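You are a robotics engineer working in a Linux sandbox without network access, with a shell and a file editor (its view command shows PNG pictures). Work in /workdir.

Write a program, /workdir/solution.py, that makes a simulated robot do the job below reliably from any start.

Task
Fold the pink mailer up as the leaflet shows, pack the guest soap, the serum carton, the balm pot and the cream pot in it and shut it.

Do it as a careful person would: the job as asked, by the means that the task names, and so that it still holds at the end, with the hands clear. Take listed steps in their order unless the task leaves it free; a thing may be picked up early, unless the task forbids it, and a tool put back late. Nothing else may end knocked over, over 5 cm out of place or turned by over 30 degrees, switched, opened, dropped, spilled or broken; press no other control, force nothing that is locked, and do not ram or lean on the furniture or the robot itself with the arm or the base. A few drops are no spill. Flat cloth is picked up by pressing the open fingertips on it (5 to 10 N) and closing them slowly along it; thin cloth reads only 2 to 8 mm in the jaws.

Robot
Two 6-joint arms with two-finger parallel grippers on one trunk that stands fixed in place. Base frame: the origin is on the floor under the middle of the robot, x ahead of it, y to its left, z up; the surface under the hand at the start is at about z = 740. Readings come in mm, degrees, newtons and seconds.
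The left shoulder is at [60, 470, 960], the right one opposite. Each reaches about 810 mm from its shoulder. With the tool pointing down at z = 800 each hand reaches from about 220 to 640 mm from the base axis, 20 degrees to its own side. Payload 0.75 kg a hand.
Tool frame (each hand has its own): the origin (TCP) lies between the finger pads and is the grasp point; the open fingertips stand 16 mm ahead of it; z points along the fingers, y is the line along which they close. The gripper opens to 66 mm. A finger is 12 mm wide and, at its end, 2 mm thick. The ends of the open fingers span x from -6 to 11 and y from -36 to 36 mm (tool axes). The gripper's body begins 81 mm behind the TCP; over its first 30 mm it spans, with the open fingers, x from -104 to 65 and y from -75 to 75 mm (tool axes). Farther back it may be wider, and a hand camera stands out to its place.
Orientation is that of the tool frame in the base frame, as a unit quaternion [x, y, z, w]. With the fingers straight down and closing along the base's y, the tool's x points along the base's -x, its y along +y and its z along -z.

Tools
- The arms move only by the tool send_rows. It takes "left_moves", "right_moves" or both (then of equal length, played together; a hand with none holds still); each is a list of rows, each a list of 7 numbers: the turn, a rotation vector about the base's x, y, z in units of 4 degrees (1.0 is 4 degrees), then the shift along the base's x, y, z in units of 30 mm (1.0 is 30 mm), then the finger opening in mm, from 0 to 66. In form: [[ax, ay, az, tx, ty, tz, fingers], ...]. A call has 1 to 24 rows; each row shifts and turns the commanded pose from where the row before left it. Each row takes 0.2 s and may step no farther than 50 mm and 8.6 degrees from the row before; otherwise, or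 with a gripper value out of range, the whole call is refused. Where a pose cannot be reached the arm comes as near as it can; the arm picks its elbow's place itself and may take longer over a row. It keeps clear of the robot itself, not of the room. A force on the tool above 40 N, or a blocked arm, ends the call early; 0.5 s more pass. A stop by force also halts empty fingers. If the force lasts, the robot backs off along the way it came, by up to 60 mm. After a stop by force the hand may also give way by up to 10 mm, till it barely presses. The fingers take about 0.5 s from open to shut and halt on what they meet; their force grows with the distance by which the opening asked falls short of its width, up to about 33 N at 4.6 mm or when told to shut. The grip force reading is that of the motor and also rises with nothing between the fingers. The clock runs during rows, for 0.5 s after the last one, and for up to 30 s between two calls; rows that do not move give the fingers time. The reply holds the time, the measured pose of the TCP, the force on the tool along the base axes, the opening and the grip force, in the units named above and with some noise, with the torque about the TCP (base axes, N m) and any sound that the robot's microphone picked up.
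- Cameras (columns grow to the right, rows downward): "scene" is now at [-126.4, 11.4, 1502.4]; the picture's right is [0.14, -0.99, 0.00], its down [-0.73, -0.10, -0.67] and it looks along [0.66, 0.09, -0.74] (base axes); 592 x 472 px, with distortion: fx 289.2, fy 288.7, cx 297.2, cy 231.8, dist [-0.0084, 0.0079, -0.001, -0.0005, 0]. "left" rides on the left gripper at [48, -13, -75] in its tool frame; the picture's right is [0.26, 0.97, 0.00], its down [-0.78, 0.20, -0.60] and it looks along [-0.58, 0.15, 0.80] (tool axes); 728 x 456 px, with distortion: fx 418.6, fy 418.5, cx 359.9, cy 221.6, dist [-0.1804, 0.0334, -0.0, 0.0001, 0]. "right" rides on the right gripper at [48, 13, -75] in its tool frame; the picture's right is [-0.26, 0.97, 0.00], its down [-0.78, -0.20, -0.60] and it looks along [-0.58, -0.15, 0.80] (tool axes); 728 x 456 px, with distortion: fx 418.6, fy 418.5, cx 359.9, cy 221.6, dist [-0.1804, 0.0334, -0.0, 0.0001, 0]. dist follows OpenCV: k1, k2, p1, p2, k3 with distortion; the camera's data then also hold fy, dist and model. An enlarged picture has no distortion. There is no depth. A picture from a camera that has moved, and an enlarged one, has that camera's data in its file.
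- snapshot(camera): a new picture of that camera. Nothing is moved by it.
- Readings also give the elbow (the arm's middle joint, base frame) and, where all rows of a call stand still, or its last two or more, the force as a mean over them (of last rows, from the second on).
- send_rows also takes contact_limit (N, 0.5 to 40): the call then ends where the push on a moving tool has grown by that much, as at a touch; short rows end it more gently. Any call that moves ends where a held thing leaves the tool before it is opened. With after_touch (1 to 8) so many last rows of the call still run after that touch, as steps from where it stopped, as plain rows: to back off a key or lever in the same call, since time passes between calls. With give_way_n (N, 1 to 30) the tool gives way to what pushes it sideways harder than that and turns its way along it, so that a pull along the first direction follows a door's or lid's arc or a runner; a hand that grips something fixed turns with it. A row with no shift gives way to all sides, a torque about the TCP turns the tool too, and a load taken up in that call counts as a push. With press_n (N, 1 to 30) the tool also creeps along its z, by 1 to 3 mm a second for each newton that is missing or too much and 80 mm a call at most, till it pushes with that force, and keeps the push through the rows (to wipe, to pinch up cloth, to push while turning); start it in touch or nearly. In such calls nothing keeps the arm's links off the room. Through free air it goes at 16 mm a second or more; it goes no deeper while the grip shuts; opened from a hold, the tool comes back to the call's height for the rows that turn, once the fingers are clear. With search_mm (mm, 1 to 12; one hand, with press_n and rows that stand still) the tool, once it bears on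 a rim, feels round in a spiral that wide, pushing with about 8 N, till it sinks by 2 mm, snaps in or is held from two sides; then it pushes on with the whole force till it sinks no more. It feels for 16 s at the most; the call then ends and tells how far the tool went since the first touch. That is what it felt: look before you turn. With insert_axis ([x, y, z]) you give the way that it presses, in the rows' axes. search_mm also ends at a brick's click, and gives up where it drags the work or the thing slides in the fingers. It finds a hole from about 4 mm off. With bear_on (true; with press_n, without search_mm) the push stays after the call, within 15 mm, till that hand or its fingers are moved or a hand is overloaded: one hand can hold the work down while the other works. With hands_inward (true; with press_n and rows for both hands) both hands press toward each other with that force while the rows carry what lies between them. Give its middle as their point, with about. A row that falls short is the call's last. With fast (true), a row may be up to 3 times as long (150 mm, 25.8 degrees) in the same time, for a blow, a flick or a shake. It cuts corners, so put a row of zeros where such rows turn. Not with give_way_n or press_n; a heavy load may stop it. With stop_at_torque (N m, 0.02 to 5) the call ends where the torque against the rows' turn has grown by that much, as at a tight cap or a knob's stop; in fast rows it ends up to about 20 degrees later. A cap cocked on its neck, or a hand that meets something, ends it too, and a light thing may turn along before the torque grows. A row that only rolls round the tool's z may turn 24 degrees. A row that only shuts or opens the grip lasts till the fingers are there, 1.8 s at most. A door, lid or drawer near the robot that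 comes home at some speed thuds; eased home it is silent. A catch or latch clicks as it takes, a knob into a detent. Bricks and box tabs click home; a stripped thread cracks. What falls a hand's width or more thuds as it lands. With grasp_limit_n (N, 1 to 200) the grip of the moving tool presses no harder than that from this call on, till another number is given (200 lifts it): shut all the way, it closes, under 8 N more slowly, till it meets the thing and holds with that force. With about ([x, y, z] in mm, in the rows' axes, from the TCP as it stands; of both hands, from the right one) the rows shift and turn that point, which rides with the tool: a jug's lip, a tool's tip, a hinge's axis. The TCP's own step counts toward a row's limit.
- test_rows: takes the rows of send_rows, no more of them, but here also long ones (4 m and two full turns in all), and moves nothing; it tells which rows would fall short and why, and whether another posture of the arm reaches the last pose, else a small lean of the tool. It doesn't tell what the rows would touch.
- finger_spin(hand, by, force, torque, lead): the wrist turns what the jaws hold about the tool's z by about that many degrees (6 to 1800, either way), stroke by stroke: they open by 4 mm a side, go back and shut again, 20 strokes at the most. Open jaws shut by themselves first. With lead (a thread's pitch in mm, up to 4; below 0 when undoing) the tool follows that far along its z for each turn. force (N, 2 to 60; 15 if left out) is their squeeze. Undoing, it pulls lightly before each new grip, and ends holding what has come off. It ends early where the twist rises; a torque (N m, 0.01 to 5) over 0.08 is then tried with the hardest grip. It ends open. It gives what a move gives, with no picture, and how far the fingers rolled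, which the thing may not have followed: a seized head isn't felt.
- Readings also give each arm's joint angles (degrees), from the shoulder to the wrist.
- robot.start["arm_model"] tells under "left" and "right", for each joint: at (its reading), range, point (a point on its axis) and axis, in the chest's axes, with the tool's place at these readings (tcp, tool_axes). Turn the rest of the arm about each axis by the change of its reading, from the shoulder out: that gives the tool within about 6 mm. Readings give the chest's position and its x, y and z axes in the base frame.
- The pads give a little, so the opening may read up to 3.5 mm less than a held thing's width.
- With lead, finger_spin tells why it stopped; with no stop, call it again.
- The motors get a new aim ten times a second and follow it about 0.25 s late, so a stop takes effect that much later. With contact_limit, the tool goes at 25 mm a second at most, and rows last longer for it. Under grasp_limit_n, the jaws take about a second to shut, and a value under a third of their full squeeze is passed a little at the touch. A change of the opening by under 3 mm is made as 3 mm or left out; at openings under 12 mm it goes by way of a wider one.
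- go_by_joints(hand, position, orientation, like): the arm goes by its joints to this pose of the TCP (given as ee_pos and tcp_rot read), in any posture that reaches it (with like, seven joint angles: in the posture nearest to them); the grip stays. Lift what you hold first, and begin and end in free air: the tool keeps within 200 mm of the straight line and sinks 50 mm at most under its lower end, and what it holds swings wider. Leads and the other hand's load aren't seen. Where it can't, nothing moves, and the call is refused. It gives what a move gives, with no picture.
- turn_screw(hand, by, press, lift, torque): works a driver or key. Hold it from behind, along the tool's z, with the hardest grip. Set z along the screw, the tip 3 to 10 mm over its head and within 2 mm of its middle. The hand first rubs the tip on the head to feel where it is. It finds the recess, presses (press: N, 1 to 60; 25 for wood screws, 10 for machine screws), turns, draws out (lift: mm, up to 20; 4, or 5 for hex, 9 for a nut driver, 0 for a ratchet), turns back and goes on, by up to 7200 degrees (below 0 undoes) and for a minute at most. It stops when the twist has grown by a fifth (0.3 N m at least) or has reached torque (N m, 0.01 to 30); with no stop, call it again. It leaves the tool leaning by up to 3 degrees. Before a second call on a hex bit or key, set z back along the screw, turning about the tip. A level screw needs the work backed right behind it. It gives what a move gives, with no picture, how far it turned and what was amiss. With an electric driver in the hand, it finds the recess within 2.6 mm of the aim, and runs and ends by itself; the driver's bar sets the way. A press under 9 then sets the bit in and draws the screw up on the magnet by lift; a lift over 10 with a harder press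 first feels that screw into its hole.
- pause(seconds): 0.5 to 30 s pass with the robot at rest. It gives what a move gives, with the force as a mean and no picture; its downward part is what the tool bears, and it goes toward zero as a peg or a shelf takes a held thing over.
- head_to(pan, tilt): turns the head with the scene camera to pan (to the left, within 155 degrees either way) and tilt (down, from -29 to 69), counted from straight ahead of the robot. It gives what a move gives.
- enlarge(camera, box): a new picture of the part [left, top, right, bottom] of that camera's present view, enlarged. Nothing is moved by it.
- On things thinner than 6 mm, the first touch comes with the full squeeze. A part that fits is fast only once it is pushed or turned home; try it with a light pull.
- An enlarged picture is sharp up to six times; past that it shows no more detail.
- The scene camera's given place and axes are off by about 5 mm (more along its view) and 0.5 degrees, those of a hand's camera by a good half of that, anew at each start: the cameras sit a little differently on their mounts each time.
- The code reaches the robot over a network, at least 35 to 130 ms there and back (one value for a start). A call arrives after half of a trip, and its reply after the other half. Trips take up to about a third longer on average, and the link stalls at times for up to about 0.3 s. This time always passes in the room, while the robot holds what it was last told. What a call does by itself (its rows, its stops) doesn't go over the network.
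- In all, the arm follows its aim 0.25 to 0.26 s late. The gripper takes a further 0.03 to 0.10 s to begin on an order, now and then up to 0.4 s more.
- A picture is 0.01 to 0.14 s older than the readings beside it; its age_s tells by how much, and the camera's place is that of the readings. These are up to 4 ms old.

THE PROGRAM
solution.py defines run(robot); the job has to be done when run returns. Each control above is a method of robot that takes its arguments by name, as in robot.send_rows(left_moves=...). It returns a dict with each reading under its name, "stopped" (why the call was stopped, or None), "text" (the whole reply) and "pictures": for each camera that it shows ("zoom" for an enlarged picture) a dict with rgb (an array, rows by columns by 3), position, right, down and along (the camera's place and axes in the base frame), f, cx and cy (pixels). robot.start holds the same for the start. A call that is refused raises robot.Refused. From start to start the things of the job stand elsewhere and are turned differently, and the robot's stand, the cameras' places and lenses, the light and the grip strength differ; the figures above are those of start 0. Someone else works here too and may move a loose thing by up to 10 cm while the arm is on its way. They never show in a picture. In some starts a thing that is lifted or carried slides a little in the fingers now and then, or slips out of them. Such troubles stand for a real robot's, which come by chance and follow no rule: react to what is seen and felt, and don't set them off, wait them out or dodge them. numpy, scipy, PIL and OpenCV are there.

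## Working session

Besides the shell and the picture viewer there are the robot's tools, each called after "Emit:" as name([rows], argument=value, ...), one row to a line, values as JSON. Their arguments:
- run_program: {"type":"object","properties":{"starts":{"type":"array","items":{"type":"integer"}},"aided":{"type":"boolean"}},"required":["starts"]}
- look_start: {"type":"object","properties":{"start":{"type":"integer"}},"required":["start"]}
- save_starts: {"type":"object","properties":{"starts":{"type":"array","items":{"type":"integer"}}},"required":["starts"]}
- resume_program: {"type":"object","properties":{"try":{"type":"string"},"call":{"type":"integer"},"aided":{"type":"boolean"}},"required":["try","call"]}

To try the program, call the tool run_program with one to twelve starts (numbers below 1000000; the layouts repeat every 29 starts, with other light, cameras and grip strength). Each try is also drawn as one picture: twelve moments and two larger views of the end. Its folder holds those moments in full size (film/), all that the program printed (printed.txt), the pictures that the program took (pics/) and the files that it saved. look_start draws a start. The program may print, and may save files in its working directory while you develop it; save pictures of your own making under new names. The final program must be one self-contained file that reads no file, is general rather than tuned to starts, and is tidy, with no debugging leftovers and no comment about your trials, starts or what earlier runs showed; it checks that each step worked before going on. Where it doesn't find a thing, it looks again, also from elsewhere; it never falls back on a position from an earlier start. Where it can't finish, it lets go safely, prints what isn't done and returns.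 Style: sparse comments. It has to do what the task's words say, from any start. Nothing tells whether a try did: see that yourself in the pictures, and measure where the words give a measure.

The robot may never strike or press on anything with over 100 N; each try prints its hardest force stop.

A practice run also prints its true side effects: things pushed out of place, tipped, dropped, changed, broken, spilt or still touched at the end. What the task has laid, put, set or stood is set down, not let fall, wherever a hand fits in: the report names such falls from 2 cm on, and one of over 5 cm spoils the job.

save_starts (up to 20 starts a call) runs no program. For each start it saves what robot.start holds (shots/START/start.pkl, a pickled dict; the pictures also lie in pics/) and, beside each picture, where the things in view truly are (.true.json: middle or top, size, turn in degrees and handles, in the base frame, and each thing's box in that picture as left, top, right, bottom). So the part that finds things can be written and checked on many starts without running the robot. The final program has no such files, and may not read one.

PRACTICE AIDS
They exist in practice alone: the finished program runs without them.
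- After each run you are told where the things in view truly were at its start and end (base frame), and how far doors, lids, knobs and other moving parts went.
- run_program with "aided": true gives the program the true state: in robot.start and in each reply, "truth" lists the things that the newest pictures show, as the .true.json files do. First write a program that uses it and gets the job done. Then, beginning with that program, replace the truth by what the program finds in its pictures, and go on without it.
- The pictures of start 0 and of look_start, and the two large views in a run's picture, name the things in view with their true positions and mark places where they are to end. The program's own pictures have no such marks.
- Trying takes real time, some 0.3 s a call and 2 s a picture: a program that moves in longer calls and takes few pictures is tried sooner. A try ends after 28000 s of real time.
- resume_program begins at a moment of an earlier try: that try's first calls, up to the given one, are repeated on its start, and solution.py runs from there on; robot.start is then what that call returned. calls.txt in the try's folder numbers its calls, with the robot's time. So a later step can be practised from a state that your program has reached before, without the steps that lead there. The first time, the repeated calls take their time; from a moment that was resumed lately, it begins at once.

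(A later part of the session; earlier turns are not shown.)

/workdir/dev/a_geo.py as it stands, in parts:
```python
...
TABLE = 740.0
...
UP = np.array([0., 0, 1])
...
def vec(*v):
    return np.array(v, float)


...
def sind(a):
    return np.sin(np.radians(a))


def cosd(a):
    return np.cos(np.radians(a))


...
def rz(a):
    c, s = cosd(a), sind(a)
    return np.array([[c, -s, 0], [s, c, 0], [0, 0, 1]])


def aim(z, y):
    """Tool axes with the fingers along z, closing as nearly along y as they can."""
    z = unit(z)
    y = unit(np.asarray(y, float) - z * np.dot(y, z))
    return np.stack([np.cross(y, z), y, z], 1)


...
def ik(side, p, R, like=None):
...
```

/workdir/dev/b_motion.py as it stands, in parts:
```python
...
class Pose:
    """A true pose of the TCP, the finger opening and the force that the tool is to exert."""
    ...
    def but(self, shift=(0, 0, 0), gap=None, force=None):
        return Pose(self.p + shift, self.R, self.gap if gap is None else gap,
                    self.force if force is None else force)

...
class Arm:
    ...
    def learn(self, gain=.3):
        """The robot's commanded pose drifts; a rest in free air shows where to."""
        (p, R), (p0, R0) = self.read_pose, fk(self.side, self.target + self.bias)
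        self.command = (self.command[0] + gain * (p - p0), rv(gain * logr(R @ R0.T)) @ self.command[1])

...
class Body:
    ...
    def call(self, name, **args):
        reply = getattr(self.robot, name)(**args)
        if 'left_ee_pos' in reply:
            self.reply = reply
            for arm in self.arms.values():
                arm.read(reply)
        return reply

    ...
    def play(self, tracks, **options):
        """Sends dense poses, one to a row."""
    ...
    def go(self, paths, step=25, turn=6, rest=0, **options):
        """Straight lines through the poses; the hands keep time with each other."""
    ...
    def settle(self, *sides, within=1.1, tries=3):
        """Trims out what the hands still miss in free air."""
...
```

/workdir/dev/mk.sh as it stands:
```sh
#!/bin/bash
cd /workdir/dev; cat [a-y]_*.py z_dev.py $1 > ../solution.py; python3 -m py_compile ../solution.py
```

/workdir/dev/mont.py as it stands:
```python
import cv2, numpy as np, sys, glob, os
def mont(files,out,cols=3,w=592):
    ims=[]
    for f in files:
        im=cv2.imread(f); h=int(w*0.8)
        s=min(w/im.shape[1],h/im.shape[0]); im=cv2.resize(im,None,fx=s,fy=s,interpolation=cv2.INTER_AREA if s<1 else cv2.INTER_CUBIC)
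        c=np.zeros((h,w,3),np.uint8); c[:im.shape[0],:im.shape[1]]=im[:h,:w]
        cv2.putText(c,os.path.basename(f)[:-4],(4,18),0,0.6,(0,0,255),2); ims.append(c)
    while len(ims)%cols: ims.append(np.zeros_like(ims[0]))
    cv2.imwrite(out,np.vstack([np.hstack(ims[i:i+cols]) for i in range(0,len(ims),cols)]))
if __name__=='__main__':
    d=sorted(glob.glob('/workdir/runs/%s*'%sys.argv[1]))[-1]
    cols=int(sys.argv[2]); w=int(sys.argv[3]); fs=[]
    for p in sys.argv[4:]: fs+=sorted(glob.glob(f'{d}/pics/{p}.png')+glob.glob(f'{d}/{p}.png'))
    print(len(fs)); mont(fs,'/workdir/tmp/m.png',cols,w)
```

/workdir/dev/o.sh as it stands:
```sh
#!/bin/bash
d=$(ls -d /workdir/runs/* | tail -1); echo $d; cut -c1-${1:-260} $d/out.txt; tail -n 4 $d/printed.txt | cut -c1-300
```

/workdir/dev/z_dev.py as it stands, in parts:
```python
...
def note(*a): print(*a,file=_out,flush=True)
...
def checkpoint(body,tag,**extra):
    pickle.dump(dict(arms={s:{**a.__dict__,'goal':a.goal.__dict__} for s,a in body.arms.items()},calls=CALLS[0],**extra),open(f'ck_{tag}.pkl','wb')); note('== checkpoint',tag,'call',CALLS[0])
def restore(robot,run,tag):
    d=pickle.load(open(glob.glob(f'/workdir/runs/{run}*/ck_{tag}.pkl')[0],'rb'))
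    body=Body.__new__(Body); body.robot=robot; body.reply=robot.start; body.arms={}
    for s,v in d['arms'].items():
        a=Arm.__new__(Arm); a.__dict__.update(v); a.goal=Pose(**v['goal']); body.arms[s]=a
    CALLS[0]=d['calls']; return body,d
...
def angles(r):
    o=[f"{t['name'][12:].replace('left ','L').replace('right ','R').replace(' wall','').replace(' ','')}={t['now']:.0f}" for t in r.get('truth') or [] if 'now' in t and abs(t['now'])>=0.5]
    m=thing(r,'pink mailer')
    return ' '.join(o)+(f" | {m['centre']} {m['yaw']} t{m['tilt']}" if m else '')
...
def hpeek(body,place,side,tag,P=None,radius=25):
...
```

```bash
cd /workdir && dev/o.sh; python3 dev/mont.py 017 4 360 'v/*'
```

```text
/workdir/runs/017_start18
62 start Rbackear=2 | [366.0, -95.0, 741.0] -97.0 t0 P[140.9  81.8   2.1] miss[ 7.7  2.1 -5.1] F[ 2.  1. -2.] g50.4
64 arc 3 Rbackear=2 | [366.0, -95.0, 741.0] -97.0 t0 P[140.9  81.    2.4] miss[ 8.7  1.4 -6.1] F[ 2.  1. -1.] g50.4
66 arc 6 Rbackear=3 | [366.0, -95.0, 741.0] -97.0 t0 P[141.   80.4   3.1] miss[ 9.   0.9 -7.6] F[ 3.  1. -1.] g50.4
68 arc 9 Rbackear=4 | [366.0, -95.0, 741.0] -97.0 t0 P[140.9  80.2   4.5] miss[ 9.1  0.8 -8.5] F[ 2.  1. -2.] g50.4
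70 arc 12 Rbackear=7 | [366.0, -95.0, 741.0] -97.0 t0 P[140.5  80.2   7.3] miss[ 9.   0.7 -8. ] F[ 3.  0. -2.] g50.5
72 arc 15 Rbackear=9 | [366.0, -95.0, 741.0] -97.0 t0 P[140.3  80.4   9.2] miss[ 9.4  0.9 -8.2] F[ 3. -0. -2.] g50.5
74 arc 18 Rbackear=11 | [366.0, -95.0, 741.0] -97.0 t0 P[140.1  80.   10.3] miss[ 9.8  0.6 -9.3] F[ 2. -0. -2.] g50.5
76 arc 22 Rbackear=13 | [366.0, -95.0, 741.0] -97.0 t0 P[139.4  80.   12.8] miss[10.1  0.7 -9.7] F[ 4. -0. -2.] g50.6
78 arc 26  | [366.0, -95.0, 741.0] -97.0 t0 P[129.5  77.3  17.9] miss[ 1.6 -2.5 -7.2] F[ 0.  0. -2.] g50.0
80 arc 30  | [366.0, -95.0, 741.0] -97.0 t0 P[127.7  77.7  21. ] miss[ 1.4 -2.1 -6.6] F[ 1. -0. -2.] g50.0
82 arc 35  | [366.0, -95.0, 741.0] -97.0 t0 P[126.6  77.4  24.4] miss[ 2.3 -2.4 -6.4] F[-1.  0. -1.] g50.0
84 arc 40  | [366.0, -95.0, 741.0] -97.0 t0 P[125.   77.   27.1] miss[ 2.9 -2.8 -6.6] F[ 0. -1. -2.] g50.0
86 arc 45  | [366.0, -95.0, 741.0] -97.0 t0 P[122.5  78.   30.3] miss[ 2.9 -1.8 -6.3] F[-1.  0. -1.] g50.0
88 arc 50  | [366.0, -95.0, 741.0] -97.0 t0 P[119.2  77.7  32.6] miss[ 2.4 -2.1 -6.5] F[ 1. -1. -1.] g50.0
90 arc 55  | [366.0, -95.0, 741.0] -97.0 t0 P[115.6  79.2  35.8] miss[ 1.8 -0.7 -5.5] F[ 1.  1. -1.] g50.0
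92 arc 60  | [366.0, -95.0, 741.0] -97.0 t0 P[113.3  77.3  35.4] miss[ 2.7 -2.6 -7.9] F[ 0.  0. -2.] g50.0
  File "solution.py", line 507, in checkpoint
    pickle.dump(dict(arms={s:{**a.__dict__,'goal':a.goal.__dict__} for s,a in body.arms.items()},calls=CALLS[0],**extra),open(f'ck_{tag}.pkl','wb')); note('== checkpoint',tag,'call',CALLS[0])
    ~~~~~~~~~~~^^^^^^^^^^^^^^^^^^^^^^^^^^^^^^^^^^^^^^^^^^^^^^^^^^^^^^^^^^^^^^^^^^^^^^^^^^^^^^^^^^^^^^^^^^^^^^^^^^^^^^^^^^^^^^^^^^^^^^^^^^^^^^^^^^^^^
_pickle.PicklingError: Can't pickle <class '<run_path>.View'>: import of module '<run_path>' failed
16
```

View /workdir/tmp/m.png

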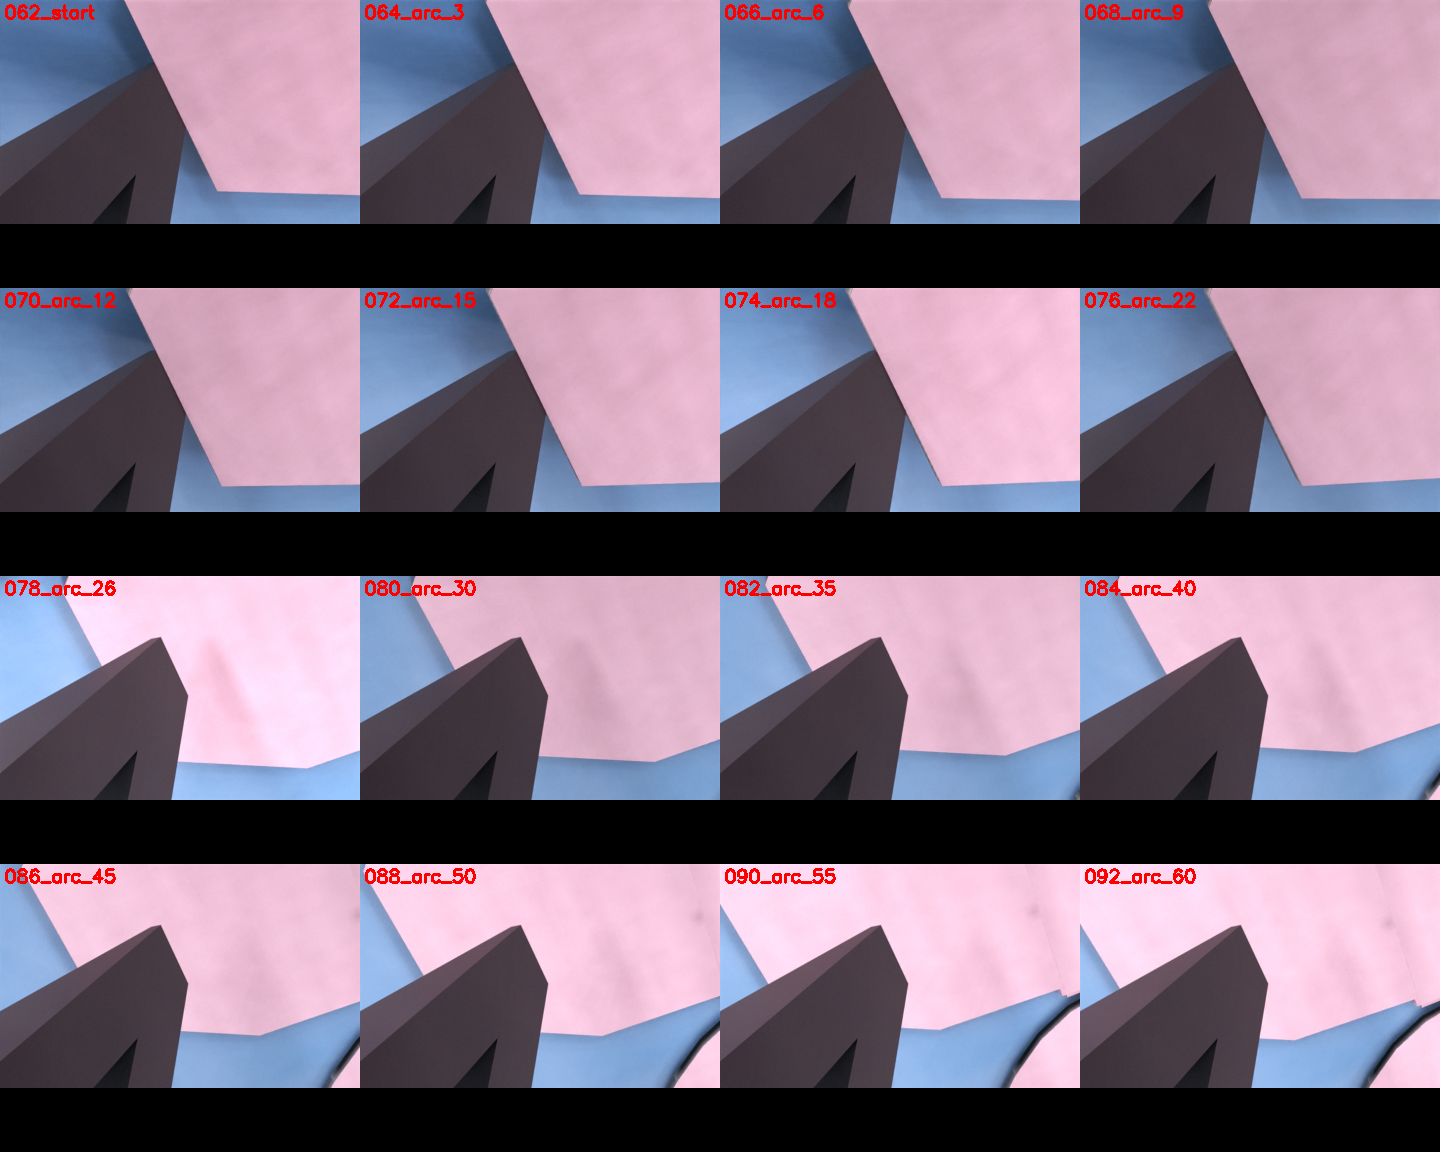

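```bash
cd /workdir/dev && sed -i "s/{\*\*a.__dict__,'goal':a.goal.__dict__}/{**{k:v for k,v in a.__dict__.items() if k!='lens'},'goal':a.goal.__dict__}/" z_dev.py && cat > e8.py <<'E'
def run(robot):
    body,d=restore(robot,'014','down'); place=d['place']
    M=rz(place[2]); O=vec(place[0],place[1],TABLE)
    def at(p,R,gap=0,force=(0,0,0),f=0):
        return Pose(O+M@(vec(*p)-R@vec(0,f*(gap/2+.5),16.5)),M@R,gap,M@vec(*force))
    R=aim([-sind(5),0,-cosd(5)],[-1,0,0]); f=-1
    if abs(ik('right',at([150,80,60],R).p,M@R)[5])>110: R=R@rz(180); f=1
    G=62
    P=lambda t: hpeek(body,place,'right',t,(0,f*20,16.5),35)
    L=body.arms['left']; body.go({'left':L.goal.but(force=(0,0,-22))})
    def arc(a,F=6,r=52): 
        d=vec(cosd(a),0,sind(a)); return at(vec(89,80,0)+r*d,R,G,-F*d,f=f)
    for top in (25,40,60):
        body.go({'right':[body.arms['right'].goal.but(UP*10,force=(0,0,0)),at([155,80,60],R,G,f=f),at([147,80,8],R,G,f=f)]}); body.settle('right'); P('ready')
        body.go({'right':[at([146,80,0],R,G,f=f),at([146,80,0],R,G,(0,0,-2),f=f),at([141,80,0],R,G,(-3,0,-3),f=f),at([141,80,0],R,G,(-7,0,-3),f=f)]},step=3); P('push')
        body.play({'right':[arc(a) for a in [0,4]+list(np.linspace(10,top,4))]}); P(f'arc {top}')
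        body.go({'right':arc(top,0,62)},step=5); P('release')
    checkpoint(body,'up',place=place)
E
./mk.sh e8.py
```

```text
(no output)
```

Emit:
resume_program(try="014_start18", call=47, aided=true)

```text
start 18: the program ran to its end; ended at 117 s after 32 calls; force stops 0; side effects: gift box is still touched; picture: runs/018_start18/film.png
truly, at the start (base frame, mm): pink mailer middle [367.0, -97.0, 741.0], turned -98.0 degrees; guest soap middle [462.0, 315.0, 758.0], turned 133.0 degrees; pink mailer inside top [371.0, -97.0, 743.0], turned -98.0 degrees; serum carton middle [331.0, 322.0, 759.0], turned 124.0 degrees; balm pot middle [402.0, 386.0, 757.0], turned 139.0 degrees; cream pot middle [389.0, 253.0, 759.0], turned 117.0 degrees; sample board middle [396.0, 320.0, 744.0], turned 129.0 degrees; pink mailer left front ear middle [298.0, 28.0, 741.0], turned to -0.0 degrees (shut 90.0, open 0.0); mailer leaflet middle [650.0, 275.0, 873.0], turned -90.0 degrees; pink mailer front wall middle [282.0, -86.0, 741.0], turned to 0.0 degrees (shut 90.0, open 0.0); pink mailer left outer wall middle [383.0, 25.0, 741.0], turned to -0.0 degrees (shut 90.0, open 0.0); pink mailer left wall top middle [387.0, 57.0, 741.0], turned to 0.0 degrees (shut 90.0, open 0.0); pink mailer left inner wall middle [391.0, 88.0, 741.0], turned to 0.0 degrees (shut 90.0, open 0.0); pink mailer left back ear middle [465.0, 6.0, 741.0], turned to 0.0 degrees (shut 90.0, open 0.0); pink mailer right front ear middle [268.0, -200.0, 741.0], turned to -0.0 degrees (shut 90.0, open 0.0); pink mailer back wall middle [452.0, -108.0, 741.0], turned to -0.0 degrees (shut 90.0, open 0.0)
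truly, at the end (base frame, mm): pink mailer middle [367.0, -95.0, 741.0], turned -97.0 degrees; guest soap middle [462.0, 315.0, 758.0], turned 133.0 degrees; pink mailer inside top [371.0, -95.0, 743.0], turned -97.0 degrees; serum carton middle [331.0, 322.0, 759.0], turned 124.0 degrees; balm pot middle [402.0, 386.0, 757.0], turned 139.0 degrees; cream pot middle [389.0, 253.0, 759.0], turned 117.0 degrees; pink mailer right back ear middle [436.0, -216.0, 754.0], turned to 28.8 degrees (shut 90.0, open 0.0); pink mailer left outer wall middle [382.0, 27.0, 742.0], turned to 0.0 degrees (shut 90.0, open 0.0); pink mailer back wall middle [452.0, -106.0, 741.0], turned to 0.0 degrees (shut 90.0, open 0.0); pink mailer left back ear middle [465.0, 9.0, 742.0], turned to 0.0 degrees (shut 90.0, open 0.0); pink mailer right outer wall middle [352.0, -216.0, 742.0], turned to 0.0 degrees (shut 90.0, open 0.0); pink mailer left wall top middle [386.0, 59.0, 742.0], turned to -0.0 degrees (shut 90.0, open 0.0); pink mailer right lid wing middle [523.0, -218.0, 742.0], turned to 0.0 degrees (shut 90.0, open 0.0); pink mailer front wall middle [282.0, -84.0, 742.0], turned to 0.0 degrees (shut 90.0, open 0.0); pink mailer right wall top middle [348.0, -249.0, 742.0], turned to -0.0 degrees (shut 90.0, open 0.0); pink mailer left front ear middle [297.0, 29.0, 742.0], turned to 0.0 degrees (shut 90.0, open 0.0)
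truly, parts that move: pink mailer left front ear turns from 90 (shut) to 0 (open) degrees: -0 at the start, -0 to -0 on the way, 0 at the end; pink mailer front wall turns from 90 (shut) to 0 (open) degrees: 0 at the start, 0 to 0 on the way, 0 at the end; pink mailer left outer wall turns from 90 (shut) to 0 (open) degrees: -0 at the start, -0 to -0 on the way, 0 at the end; pink mailer left wall top turns from 90 (shut) to 0 (open) degrees: 0 at the start, 0 to 0 on the way, -0 at the end; pink mailer left inner wall turns from 90 (shut) to 0 (open) degrees: 0 at the start, 0 to 0 on the way, 0 at the end; pink mailer left back ear turns from 90 (shut) to 0 (open) degrees: 0 at the start, 0 to 0 on the way, 0 at the end; pink mailer right front ear turns from 90 (shut) to 0 (open) degrees: -0 at the start, -0 to -0 on the way, -0 at the end; pink mailer back wall turns from 90 (shut) to 0 (open) degrees: -0 at the start, -0 to -0 on the way, 0 at the end
```

```bash
cd /workdir && dev/o.sh; python3 dev/mont.py 018 4 360 'v/*'
```

```text
/workdir/runs/018_start18
52 ready  | [366.0, -96.0, 741.0] -98.0 t0 P[134.9  80.6   8.5] miss[-0.6  0.7 -0.5] F[ 2. -1.  1.] g61.9
54 push  | [366.0, -96.0, 741.0] -98.0 t0 P[129.7  80.5   0.9] miss[ 0.1  0.5 -0.2] F[7. 2. 2.] g63.2
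56 arc 25 Rbackear=22 | [367.0, -95.0, 741.0] -97.0 t0 P[125.7  81.7  20. ] miss[ 1.   1.6 -3. ] F[ 5.  1. -0.] g62.9
58 release Rbackear=5 | [367.0, -95.0, 741.0] -97.0 t0 P[133.9  80.6  26.6] miss[ 0.2  0.5 -0.5] F[-0.  2. -2.] g61.9
63 ready Rbackear=5 | [367.0, -95.0, 741.0] -97.0 t0 P[136.6  78.8   9.4] miss[ 1.1 -1.1  0.4] F[-0. -2.  0.] g61.9
65 push Rbackear=5 | [367.0, -95.0, 741.0] -97.0 t0 P[128.2  77.7   1.5] miss[-1.3 -2.3  0.5] F[ 7. -2.  1.] g63.2
67 arc 40 Rbackear=42 | [367.0, -95.0, 741.0] -97.0 t0 P[116.2  76.1  31.5] miss[-1.2 -4.1 -2.9] F[ 2.  2. -1.] g62.3
69 release Rbackear=17 | [367.0, -95.0, 741.0] -97.0 t0 P[126.2  78.9  40.2] miss[ 1.1 -1.1 -0.7] F[-2.  2. -2.] g61.9
73 ready Rbackear=17 | [367.0, -95.0, 741.0] -97.0 t0 P[134.9  80.8   8.7] miss[-0.6  0.8 -0.3] F[-2.  2. -2.] g61.9
75 push Rbackear=18 | [367.0, -95.0, 741.0] -97.0 t0 P[123.7  78.2   1.8] miss[-5.7 -1.9  1. ] F[ 6. -1.  0.] g62.9
77 arc 60 Rbackear=63 | [367.0, -95.0, 741.0] -97.0 t0 P[101.2  74.5  38. ] miss[-2.3 -5.4 -8.1] F[ 2. -1. -0.] g62.2
79 release Rbackear=29 | [367.0, -95.0, 741.0] -97.0 t0 P[108.7  80.7  53.6] miss[ 0.2  0.7 -1. ] F[-1.  1. -2.] g61.9
== checkpoint up call 79
12
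```

View /workdir/tmp/m.png

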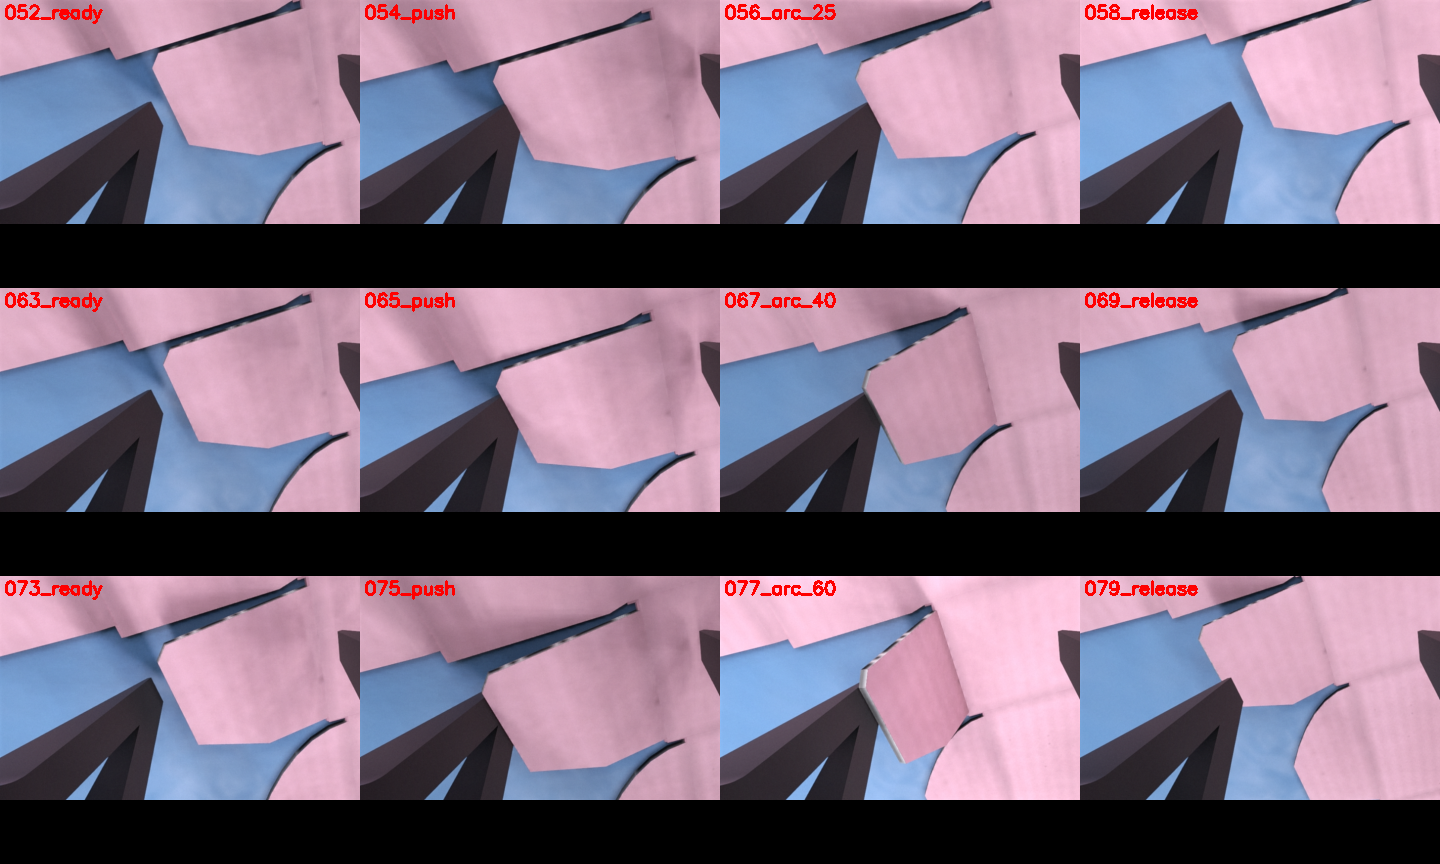

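```bash
cd /workdir/dev && cat > e8.py <<'E'
def run(robot):
    body,d=restore(robot,'018','up'); place=d['place']
    M=rz(place[2]); O=vec(place[0],place[1],TABLE)
    def at(p,R,gap=0,force=(0,0,0),f=0):
        return Pose(O+M@(vec(*p)-R@vec(0,f*(gap/2+.5),16.5)),M@R,gap,M@vec(*force))
    R=aim([-sind(10),0,-cosd(10)],[-1,0,0]); f=-1
    if abs(ik('right',at([150,80,60],R).p,M@R)[5])>110: R=R@rz(180); f=1
    G=0
    P=lambda t: hpeek(body,place,'right',t)
    L=body.arms['left']; body.go({'left':[L.goal.but(force=(0,0,0)),L.goal.but(UP*10,force=(0,0,0)),L.goal.but(UP*10+M@vec(-40,-30,0),force=(0,0,0)),L.goal.but(M@vec(-40,-30,0))]})
    def arc(a,r=36): 
        return at(vec(89,80,1.4)+r*vec(cosd(a),0,sind(a))+3*vec(sind(a),0,-cosd(a)),R,G)
    body.go({'right':[at([160,80,50],R),at([160,80,12],R),arc(25,44)]})
    lo=25
    for top,hold in ((90,0),(90,10),(90,0),(120,0),(150,0),(170,0),(178,0),(178,10)):
        body.go({'right':[arc(a) for a in np.linspace(lo+10,top,6)]},step=8); P(f'fold {top}')
        if hold: body.call('pause',seconds=hold)
        lo=max(20,top*.58-30)
        body.go({'right':[arc(a) for a in np.linspace(top-10,lo,6)]},step=8); P('back')
    body.call('pause',seconds=30); P('later'); body.call('pause',seconds=30); P('later')
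    checkpoint(body,'up',place=place)
E
./mk.sh e8.py
```

```text
(no output)
```

Emit:
resume_program(try="018_start18", call=79, aided=true)

```text
start 18: the program ran to its end; ended at 247 s after 40 calls; force stops 0; side effects: gift box is still touched; picture: runs/019_start18/film.png
truly, at the start (base frame, mm): pink mailer middle [367.0, -97.0, 741.0], turned -98.0 degrees; guest soap middle [462.0, 315.0, 758.0], turned 133.0 degrees; pink mailer inside top [371.0, -97.0, 743.0], turned -98.0 degrees; serum carton middle [331.0, 322.0, 759.0], turned 124.0 degrees; balm pot middle [402.0, 386.0, 757.0], turned 139.0 degrees; cream pot middle [389.0, 253.0, 759.0], turned 117.0 degrees; sample board middle [396.0, 320.0, 744.0], turned 129.0 degrees; pink mailer left front ear middle [298.0, 28.0, 741.0], turned to -0.0 degrees (shut 90.0, open 0.0); mailer leaflet middle [650.0, 275.0, 873.0], turned -90.0 degrees; pink mailer front wall middle [282.0, -86.0, 741.0], turned to 0.0 degrees (shut 90.0, open 0.0); pink mailer left outer wall middle [383.0, 25.0, 741.0], turned to -0.0 degrees (shut 90.0, open 0.0); pink mailer left wall top middle [387.0, 57.0, 741.0], turned to 0.0 degrees (shut 90.0, open 0.0); pink mailer left inner wall middle [391.0, 88.0, 741.0], turned to 0.0 degrees (shut 90.0, open 0.0); pink mailer left back ear middle [465.0, 6.0, 741.0], turned to 0.0 degrees (shut 90.0, open 0.0); pink mailer right front ear middle [268.0, -200.0, 741.0], turned to -0.0 degrees (shut 90.0, open 0.0); pink mailer back wall middle [452.0, -108.0, 741.0], turned to -0.0 degrees (shut 90.0, open 0.0)
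truly, at the end (base frame, mm): pink mailer middle [372.0, -93.0, 742.0], turned -94.0 degrees; guest soap middle [462.0, 315.0, 758.0], turned 133.0 degrees; pink mailer inside top [376.0, -94.0, 743.0], turned -94.0 degrees; serum carton middle [331.0, 322.0, 759.0], turned 124.0 degrees; balm pot middle [402.0, 386.0, 757.0], turned 139.0 degrees; cream pot middle [389.0, 253.0, 759.0], turned 117.0 degrees; pink mailer left outer wall middle [380.0, 29.0, 742.0], turned to 0.0 degrees (shut 90.0, open 0.0); pink mailer right back ear middle [450.0, -183.0, 766.0], turned to 103.5 degrees (shut 90.0, open 0.0); pink mailer right outer wall middle [364.0, -216.0, 742.0], turned to -0.0 degrees (shut 90.0, open 0.0); pink mailer left front ear middle [296.0, 27.0, 742.0], turned to 0.0 degrees (shut 90.0, open 0.0); pink mailer right wall top middle [362.0, -248.0, 742.0], turned to 0.0 degrees (shut 90.0, open 0.0); pink mailer left back ear middle [464.0, 15.0, 742.0], turned to 0.0 degrees (shut 90.0, open 0.0); pink mailer left inner wall middle [385.0, 93.0, 742.0], turned to -0.0 degrees (shut 90.0, open 0.0); pink mailer right inner wall middle [359.0, -280.0, 741.0], turned to 0.0 degrees (shut 90.0, open 0.0); pink mailer right lid wing middle [535.0, -208.0, 742.0], turned to 0.0 degrees (shut 90.0, open 0.0); pink mailer front wall middle [287.0, -88.0, 742.0], turned to 0.0 degrees (shut 90.0, open 0.0)
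truly, parts that move: pink mailer left front ear turns from 90 (shut) to 0 (open) degrees: -0 at the start, -0 to -0 on the way, 0 at the end; pink mailer front wall turns from 90 (shut) to 0 (open) degrees: 0 at the start, 0 to 0 on the way, 0 at the end; pink mailer left outer wall turns from 90 (shut) to 0 (open) degrees: -0 at the start, -0 to -0 on the way, 0 at the end; pink mailer left wall top turns from 90 (shut) to 0 (open) degrees: 0 at the start, 0 to 0 on the way, -0 at the end; pink mailer left inner wall turns from 90 (shut) to 0 (open) degrees: 0 at the start, 0 to 0 on the way, -0 at the end; pink mailer left back ear turns from 90 (shut) to 0 (open) degrees: 0 at the start, 0 to 0 on the way, 0 at the end; pink mailer right front ear turns from 90 (shut) to 0 (open) degrees: -0 at the start, -0 to -0 on the way, -0 at the end; pink mailer back wall turns from 90 (shut) to 0 (open) degrees: -0 at the start, -0 to -0 on the way, -0 at the end
```

```bash
cd /workdir && dev/o.sh
```

```text
/workdir/runs/019_start18
83 fold 90 Rbackear=85 | [371.0, -94.0, 741.0] -95.0 t0 P[93.6 83.  38.1] miss[1.6 2.7 0.7] F[ 2. -0.  2.] g0.0
85 back Rbackear=33 | [371.0, -94.0, 741.0] -94.0 t0 P[132.2  82.9  12.9] miss[8.6 2.8 0.7] F[ 5. -1.  5.] g0.0
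87 fold 90 Rbackear=86 | [371.0, -94.0, 741.0] -94.0 t0 P[92.4 80.8 38.1] miss[0.5 0.7 0.7] F[ 3. -2.  1.] g0.0
90 back Rbackear=36 | [372.0, -93.0, 741.0] -94.0 t0 P[130.4  82.9  13.5] miss[6.9 2.9 1.3] F[ 4. -1.  4.] g0.0
92 fold 90 Rbackear=85 | [372.0, -93.0, 741.0] -94.0 t0 P[93.2 81.  37. ] miss[ 1.3  0.9 -0.5] F[ 2. -2.  2.] g0.0
94 back Rbackear=34 | [372.0, -93.0, 741.0] -94.0 t0 P[130.6  82.8  13.8] miss[7.1 2.7 1.6] F[ 4. -1.  4.] g0.0
96 fold 120 Rbackear=106 | [372.0, -93.0, 741.0] -94.0 t0 P[76.2 81.9 33.3] miss[ 2.6  1.8 -0.8] F[ 2. -1.  1.] g0.0
98 back Rbackear=50 | [372.0, -93.0, 741.0] -94.0 t0 P[121.4  81.4  23.4] miss[2.8 1.3 1.3] F[ 2. -0.  3.] g0.0
100 fold 150 Rbackear=139 | [372.0, -93.0, 741.0] -94.0 t0 P[59.7 82.  23.7] miss[0.5 1.9 1.7] F[ 3. -1.  1.] g0.0
102 back Rbackear=71 | [372.0, -93.0, 741.0] -94.0 t0 P[111.9  78.9  29. ] miss[ 0.8 -1.2 -1. ] F[-2.  2. -1.] g0.0
104 fold 170 Rbackear=165 | [372.0, -93.0, 741.0] -94.0 t0 P[54.2 80.3 10.6] miss[0.2 0.3 0. ] F[ 2. -2.  1.] g0.0
106 back Rbackear=84 | [372.0, -93.0, 741.0] -94.0 t0 P[105.6  80.7  33.4] miss[ 0.7  0.6 -0.4] F[-2.  2. -1.] g0.0
108 fold 178 Rbackear=172 | [372.0, -93.0, 741.0] -94.0 t0 P[52.4 80.6  6.9] miss[-0.7  0.5  1.3] F[ 3. -3.  4.] g0.0
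110 back Rbackear=91 | [372.0, -93.0, 741.0] -94.0 t0 P[102.9  80.4  34.8] miss[ 0.7  0.3 -0.2] F[-2.  2. -1.] g0.0
112 fold 178 Rbackear=172 | [372.0, -93.0, 741.0] -94.0 t0 P[53.1 80.2  6.8] miss[-0.  -0.   1.1] F[ 3. -2.  4.] g0.0
115 back Rbackear=104 | [372.0, -93.0, 741.0] -94.0 t0 P[102.   80.   34.6] miss[-0.2 -0.1 -0.4] F[-1.  2. -1.] g0.0
117 later Rbackear=104 | [372.0, -93.0, 741.0] -94.0 t0 P[102.6  79.4  34.4] miss[ 0.4 -0.7 -0.6] F[-2.  1. -1.] g0.0
119 later Rbackear=104 | [372.0, -93.0, 742.0] -94.0 t0 P[102.7  79.4  34.4] miss[ 0.5 -0.7 -0.6] F[-2.  2. -1.] g0.0
== checkpoint up call 119
```

```bash
cd /workdir
cd dev && cat > e8.py <<'E'
def run(robot):
    body,d=restore(robot,'018','up'); place=d['place']
    M=rz(place[2]); O=vec(place[0],place[1],TABLE)
    def at(p,R,gap=0,force=(0,0,0),f=0):
        return Pose(O+M@(vec(*p)-R@vec(0,f*(gap/2+.5),16.5)),M@R,gap,M@vec(*force))
    R=aim([-sind(0),0,-cosd(0)],[-1,0,0])
    if abs(ik('right',at([150,80,60],R).p,M@R)[5])>110: R=R@rz(180)
    def P(t):
        r=body.call('snapshot',camera='right'); note(t,r['time'],angles(r))
    def arc(a,r=38,s=1): 
        return at(vec(88,80,1.4)+r*vec(cosd(a),0,sind(a))+s*4*vec(sind(a),0,-cosd(a)),R,0)
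    def sweep(a,b,s=1): body.go({'right':[arc(x,s=s) for x in np.linspace(a,b,6)]},step=10)
    def off(): 
        g=body.arms['right'].goal; body.go({'right':[g.but(M@vec(25,0,0)),at([150,80,70],R,40)]})
    def on(a): body.go({'right':[at([165,80,50],R),at([165,80,max(10,36*sind(a)-12)],R),arc(a,44)]})
    rest=29
    for top,hold in ((100,0),(100,5),(100,20),(100,30),(140,0),(140,30)):
        on(rest); sweep(rest+10,top); P(f'fold {top} {hold}')
        if hold: body.call('pause',seconds=hold)
        rest=top*.55-8; sweep(top-10,rest+5); off(); P('   rest')
    body.call('pause',seconds=30); P('later')
    for low in (60,35,12):
        body.go({'right':[at([55,80,70],R),at([55,80,35],R)]}); sweep(110,low,-1); P(f'open {low}')
        sweep(low+10,110,-1); body.go({'right':[at([55,80,70],R),at([150,80,70],R,40)]}); P('   rest')
    body.call('pause',seconds=30); P('later')
E
./mk.sh e8.py
```

```text
(no output)
```

Emit:
resume_program(try="018_start18", call=79, aided=true)

```text
start 18: the program crashed; ended at 122 s after 3 calls; force stops 0; side effects: gift box is still touched; gift box right back ear is still touched; picture: runs/020_start18/film.png
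truly, at the start (base frame, mm): pink mailer middle [367.0, -97.0, 741.0], turned -98.0 degrees; guest soap middle [462.0, 315.0, 758.0], turned 133.0 degrees; pink mailer inside top [371.0, -97.0, 743.0], turned -98.0 degrees; serum carton middle [331.0, 322.0, 759.0], turned 124.0 degrees; balm pot middle [402.0, 386.0, 757.0], turned 139.0 degrees; cream pot middle [389.0, 253.0, 759.0], turned 117.0 degrees; sample board middle [396.0, 320.0, 744.0], turned 129.0 degrees; pink mailer left front ear middle [298.0, 28.0, 741.0], turned to -0.0 degrees (shut 90.0, open 0.0); mailer leaflet middle [650.0, 275.0, 873.0], turned -90.0 degrees; pink mailer front wall middle [282.0, -86.0, 741.0], turned to 0.0 degrees (shut 90.0, open 0.0); pink mailer left outer wall middle [383.0, 25.0, 741.0], turned to -0.0 degrees (shut 90.0, open 0.0); pink mailer left wall top middle [387.0, 57.0, 741.0], turned to 0.0 degrees (shut 90.0, open 0.0); pink mailer left inner wall middle [391.0, 88.0, 741.0], turned to 0.0 degrees (shut 90.0, open 0.0); pink mailer left back ear middle [465.0, 6.0, 741.0], turned to 0.0 degrees (shut 90.0, open 0.0); pink mailer right front ear middle [268.0, -200.0, 741.0], turned to -0.0 degrees (shut 90.0, open 0.0); pink mailer back wall middle [452.0, -108.0, 741.0], turned to -0.0 degrees (shut 90.0, open 0.0)
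truly, at the end (base frame, mm): pink mailer middle [369.0, -93.0, 741.0], turned -95.0 degrees; guest soap middle [462.0, 315.0, 758.0], turned 133.0 degrees; pink mailer inside top [373.0, -94.0, 743.0], turned -95.0 degrees; serum carton middle [331.0, 322.0, 759.0], turned 124.0 degrees; balm pot middle [402.0, 386.0, 757.0], turned 139.0 degrees; cream pot middle [389.0, 253.0, 759.0], turned 117.0 degrees; pink mailer right back ear middle [445.0, -188.0, 766.0], turned to 95.5 degrees (shut 90.0, open 0.0); pink mailer left outer wall middle [381.0, 29.0, 742.0], turned to 0.1 degrees (shut 90.0, open 0.0); pink mailer back wall middle [455.0, -101.0, 741.0], turned to -0.0 degrees (shut 90.0, open 0.0); pink mailer left back ear middle [464.0, 13.0, 742.0], turned to 0.0 degrees (shut 90.0, open 0.0); pink mailer right outer wall middle [358.0, -215.0, 742.0], turned to 0.0 degrees (shut 90.0, open 0.0); pink mailer right lid wing middle [530.0, -212.0, 742.0], turned to 0.0 degrees (shut 90.0, open 0.0); pink mailer left wall top middle [383.0, 61.0, 742.0], turned to -0.0 degrees (shut 90.0, open 0.0); pink mailer right wall top middle [355.0, -248.0, 742.0], turned to -0.0 degrees (shut 90.0, open 0.0); pink mailer front wall middle [285.0, -86.0, 742.0], turned to 0.0 degrees (shut 90.0, open 0.0); pink mailer left front ear middle [296.0, 28.0, 742.0], turned to 0.0 degrees (shut 90.0, open 0.0)
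truly, parts that move: pink mailer left front ear turns from 90 (shut) to 0 (open) degrees: -0 at the start, -0 to -0 on the way, 0 at the end; pink mailer front wall turns from 90 (shut) to 0 (open) degrees: 0 at the start, 0 to 0 on the way, 0 at the end; pink mailer left outer wall turns from 90 (shut) to 0 (open) degrees: -0 at the start, -0 to 0.1 on the way, 0.1 at the end; pink mailer left wall top turns from 90 (shut) to 0 (open) degrees: 0 at the start, 0 to 0 on the way, -0 at the end; pink mailer left inner wall turns from 90 (shut) to 0 (open) degrees: 0 at the start, 0 to 0 on the way, 0 at the end; pink mailer left back ear turns from 90 (shut) to 0 (open) degrees: 0 at the start, 0 to 0 on the way, 0 at the end; pink mailer right front ear turns from 90 (shut) to 0 (open) degrees: -0 at the start, -0 to -0 on the way, -0 at the end; pink mailer back wall turns from 90 (shut) to 0 (open) degrees: -0 at the start, -0 to -0 on the way, -0 at the end
Traceback (most recent call last):
  File "solution.py", line 562, in run
    on(rest); sweep(rest+10,top); P(f'fold {top} {hold}')
                                  ~^^^^^^^^^^^^^^^^^^^^^^
  File "solution.py", line 553, in P
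    r=body.call('snapshot',camera='right'); note(t,r['time'],angles(r))
                                                   ~^^^^^^^^
KeyError: 'time'
```

```bash
cd /workdir && dev/o.sh
```

```text
/workdir/runs/020_start18
  File "solution.py", line 553, in P
    r=body.call('snapshot',camera='right'); note(t,r['time'],angles(r))
                                                   ~^^^^^^^^
KeyError: 'time'
```

```bash
cd /workdir/dev && sed -i "s/r\['time'\]/body.reply['time']/; s/arc(a,44)\]/arc(a+6,50)]/" e8.py && ./mk.sh e8.py
```

```text
(no output)
```

Emit:
resume_program(try="018_start18", call=79, aided=true)

```text
start 18: the program ran to its end; ended at 336 s after 62 calls; force stops 0; side effects: gift box is still touched; picture: runs/021_start18/film.png
truly, at the start (base frame, mm): pink mailer middle [367.0, -97.0, 741.0], turned -98.0 degrees; guest soap middle [462.0, 315.0, 758.0], turned 133.0 degrees; pink mailer inside top [371.0, -97.0, 743.0], turned -98.0 degrees; serum carton middle [331.0, 322.0, 759.0], turned 124.0 degrees; balm pot middle [402.0, 386.0, 757.0], turned 139.0 degrees; cream pot middle [389.0, 253.0, 759.0], turned 117.0 degrees; sample board middle [396.0, 320.0, 744.0], turned 129.0 degrees; pink mailer left front ear middle [298.0, 28.0, 741.0], turned to -0.0 degrees (shut 90.0, open 0.0); mailer leaflet middle [650.0, 275.0, 873.0], turned -90.0 degrees; pink mailer front wall middle [282.0, -86.0, 741.0], turned to 0.0 degrees (shut 90.0, open 0.0); pink mailer left outer wall middle [383.0, 25.0, 741.0], turned to -0.0 degrees (shut 90.0, open 0.0); pink mailer left wall top middle [387.0, 57.0, 741.0], turned to 0.0 degrees (shut 90.0, open 0.0); pink mailer left inner wall middle [391.0, 88.0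, 741.0], turned to 0.0 degrees (shut 90.0, open 0.0); pink mailer left back ear middle [465.0, 6.0, 741.0], turned to 0.0 degrees (shut 90.0, open 0.0); pink mailer right front ear middle [268.0, -200.0, 741.0], turned to -0.0 degrees (shut 90.0, open 0.0); pink mailer back wall middle [452.0, -108.0, 741.0], turned to -0.0 degrees (shut 90.0, open 0.0)
truly, at the end (base frame, mm): pink mailer middle [372.0, -93.0, 741.0], turned -94.0 degrees; guest soap middle [462.0, 315.0, 758.0], turned 133.0 degrees; pink mailer inside top [376.0, -93.0, 743.0], turned -94.0 degrees; serum carton middle [331.0, 322.0, 759.0], turned 124.0 degrees; balm pot middle [402.0, 386.0, 757.0], turned 139.0 degrees; cream pot middle [389.0, 253.0, 759.0], turned 117.0 degrees; pink mailer left outer wall middle [380.0, 29.0, 742.0], turned to 0.0 degrees (shut 90.0, open 0.0); pink mailer back wall middle [457.0, -99.0, 741.0], turned to -0.0 degrees (shut 90.0, open 0.0); pink mailer right back ear middle [449.0, -207.0, 757.0], turned to 39.7 degrees (shut 90.0, open 0.0); pink mailer left back ear middle [463.0, 16.0, 742.0], turned to 0.1 degrees (shut 90.0, open 0.0); pink mailer right wall top middle [362.0, -247.0, 742.0], turned to -0.0 degrees (shut 90.0, open 0.0); pink mailer right inner wall middle [360.0, -279.0, 742.0], turned to -0.0 degrees (shut 90.0, open 0.0); pink mailer left wall top middle [382.0, 62.0, 742.0], turned to -0.0 degrees (shut 90.0, open 0.0); pink mailer right outer wall middle [364.0, -215.0, 742.0], turned to 0.0 degrees (shut 90.0, open 0.0); pink mailer front wall middle [287.0, -87.0, 742.0], turned to 0.0 degrees (shut 90.0, open 0.0); pink mailer left front ear middle [295.0, 27.0, 742.0], turned to 0.0 degrees (shut 90.0, open 0.0)
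truly, parts that move: pink mailer left front ear turns from 90 (shut) to 0 (open) degrees: -0 at the start, -0 to -0 on the way, 0 at the end; pink mailer front wall turns from 90 (shut) to 0 (open) degrees: 0 at the start, 0 to 0 on the way, 0 at the end; pink mailer left outer wall turns from 90 (shut) to 0 (open) degrees: -0 at the start, -0 to -0 on the way, 0 at the end; pink mailer left wall top turns from 90 (shut) to 0 (open) degrees: 0 at the start, 0 to 0 on the way, -0 at the end; pink mailer left inner wall turns from 90 (shut) to 0 (open) degrees: 0 at the start, 0 to 0 on the way, 0 at the end; pink mailer left back ear turns from 90 (shut) to 0 (open) degrees: 0 at the start, 0 to 0.1 on the way, 0.1 at the end; pink mailer right front ear turns from 90 (shut) to 0 (open) degrees: -0 at the start, -0 to -0 on the way, -0 at the end; pink mailer back wall turns from 90 (shut) to 0 (open) degrees: -0 at the start, -0 to -0 on the way, -0 at the end
```

```bash
cd /workdir && dev/o.sh 70
```

```text
/workdir/runs/021_start18
fold 100 0 121.7 Rbackear=94 | [371.0, -93.0, 741.0] -94.0 t0
   rest 124.9 Rbackear=46 | [371.0, -93.0, 741.0] -94.0 t0
fold 100 5 128.8 Rbackear=92 | [371.0, -93.0, 741.0] -94.0 t0
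   rest 137.6 Rbackear=45 | [371.0, -93.0, 741.0] -94.0 t0
fold 100 20 141.6 Rbackear=93 | [371.0, -93.0, 741.0] -94.0 t0
   rest 165.3 Rbackear=44 | [371.0, -93.0, 741.0] -94.0 t0
fold 100 30 169.3 Rbackear=90 | [372.0, -93.0, 741.0] -94.0 t0
   rest 203.2 Rbackear=43 | [372.0, -93.0, 741.0] -94.0 t0
fold 140 0 208.2 Rbackear=129 | [372.0, -93.0, 741.0] -94.0 t0
   rest 211.4 Rbackear=59 | [372.0, -93.0, 741.0] -94.0 t0
fold 140 30 215.3 Rbackear=59 | [372.0, -93.0, 741.0] -94.0 t0
   rest 249.1 Rbackear=50 | [372.0, -93.0, 741.0] -94.0 t0
later 279.8 Rbackear=50 | [372.0, -93.0, 741.0] -94.0 t0
open 60 283.8 Rbackear=50 | [372.0, -93.0, 741.0] -94.0 t0
   rest 287.6 Rbackear=50 | [372.0, -93.0, 741.0] -94.0 t0
open 35 291.5 Rbackear=34 | [372.0, -93.0, 741.0] -94.0 t0
   rest 295.3 Rbackear=50 | [372.0, -93.0, 741.0] -94.0 t0
open 12 300.2 Rbackear=16 | [372.0, -93.0, 741.0] -94.0 t0
   rest 305.0 Rbackear=40 | [372.0, -93.0, 741.0] -94.0 t0
later 335.8 Rbackear=40 | [372.0, -93.0, 741.0] -94.0 t0
```

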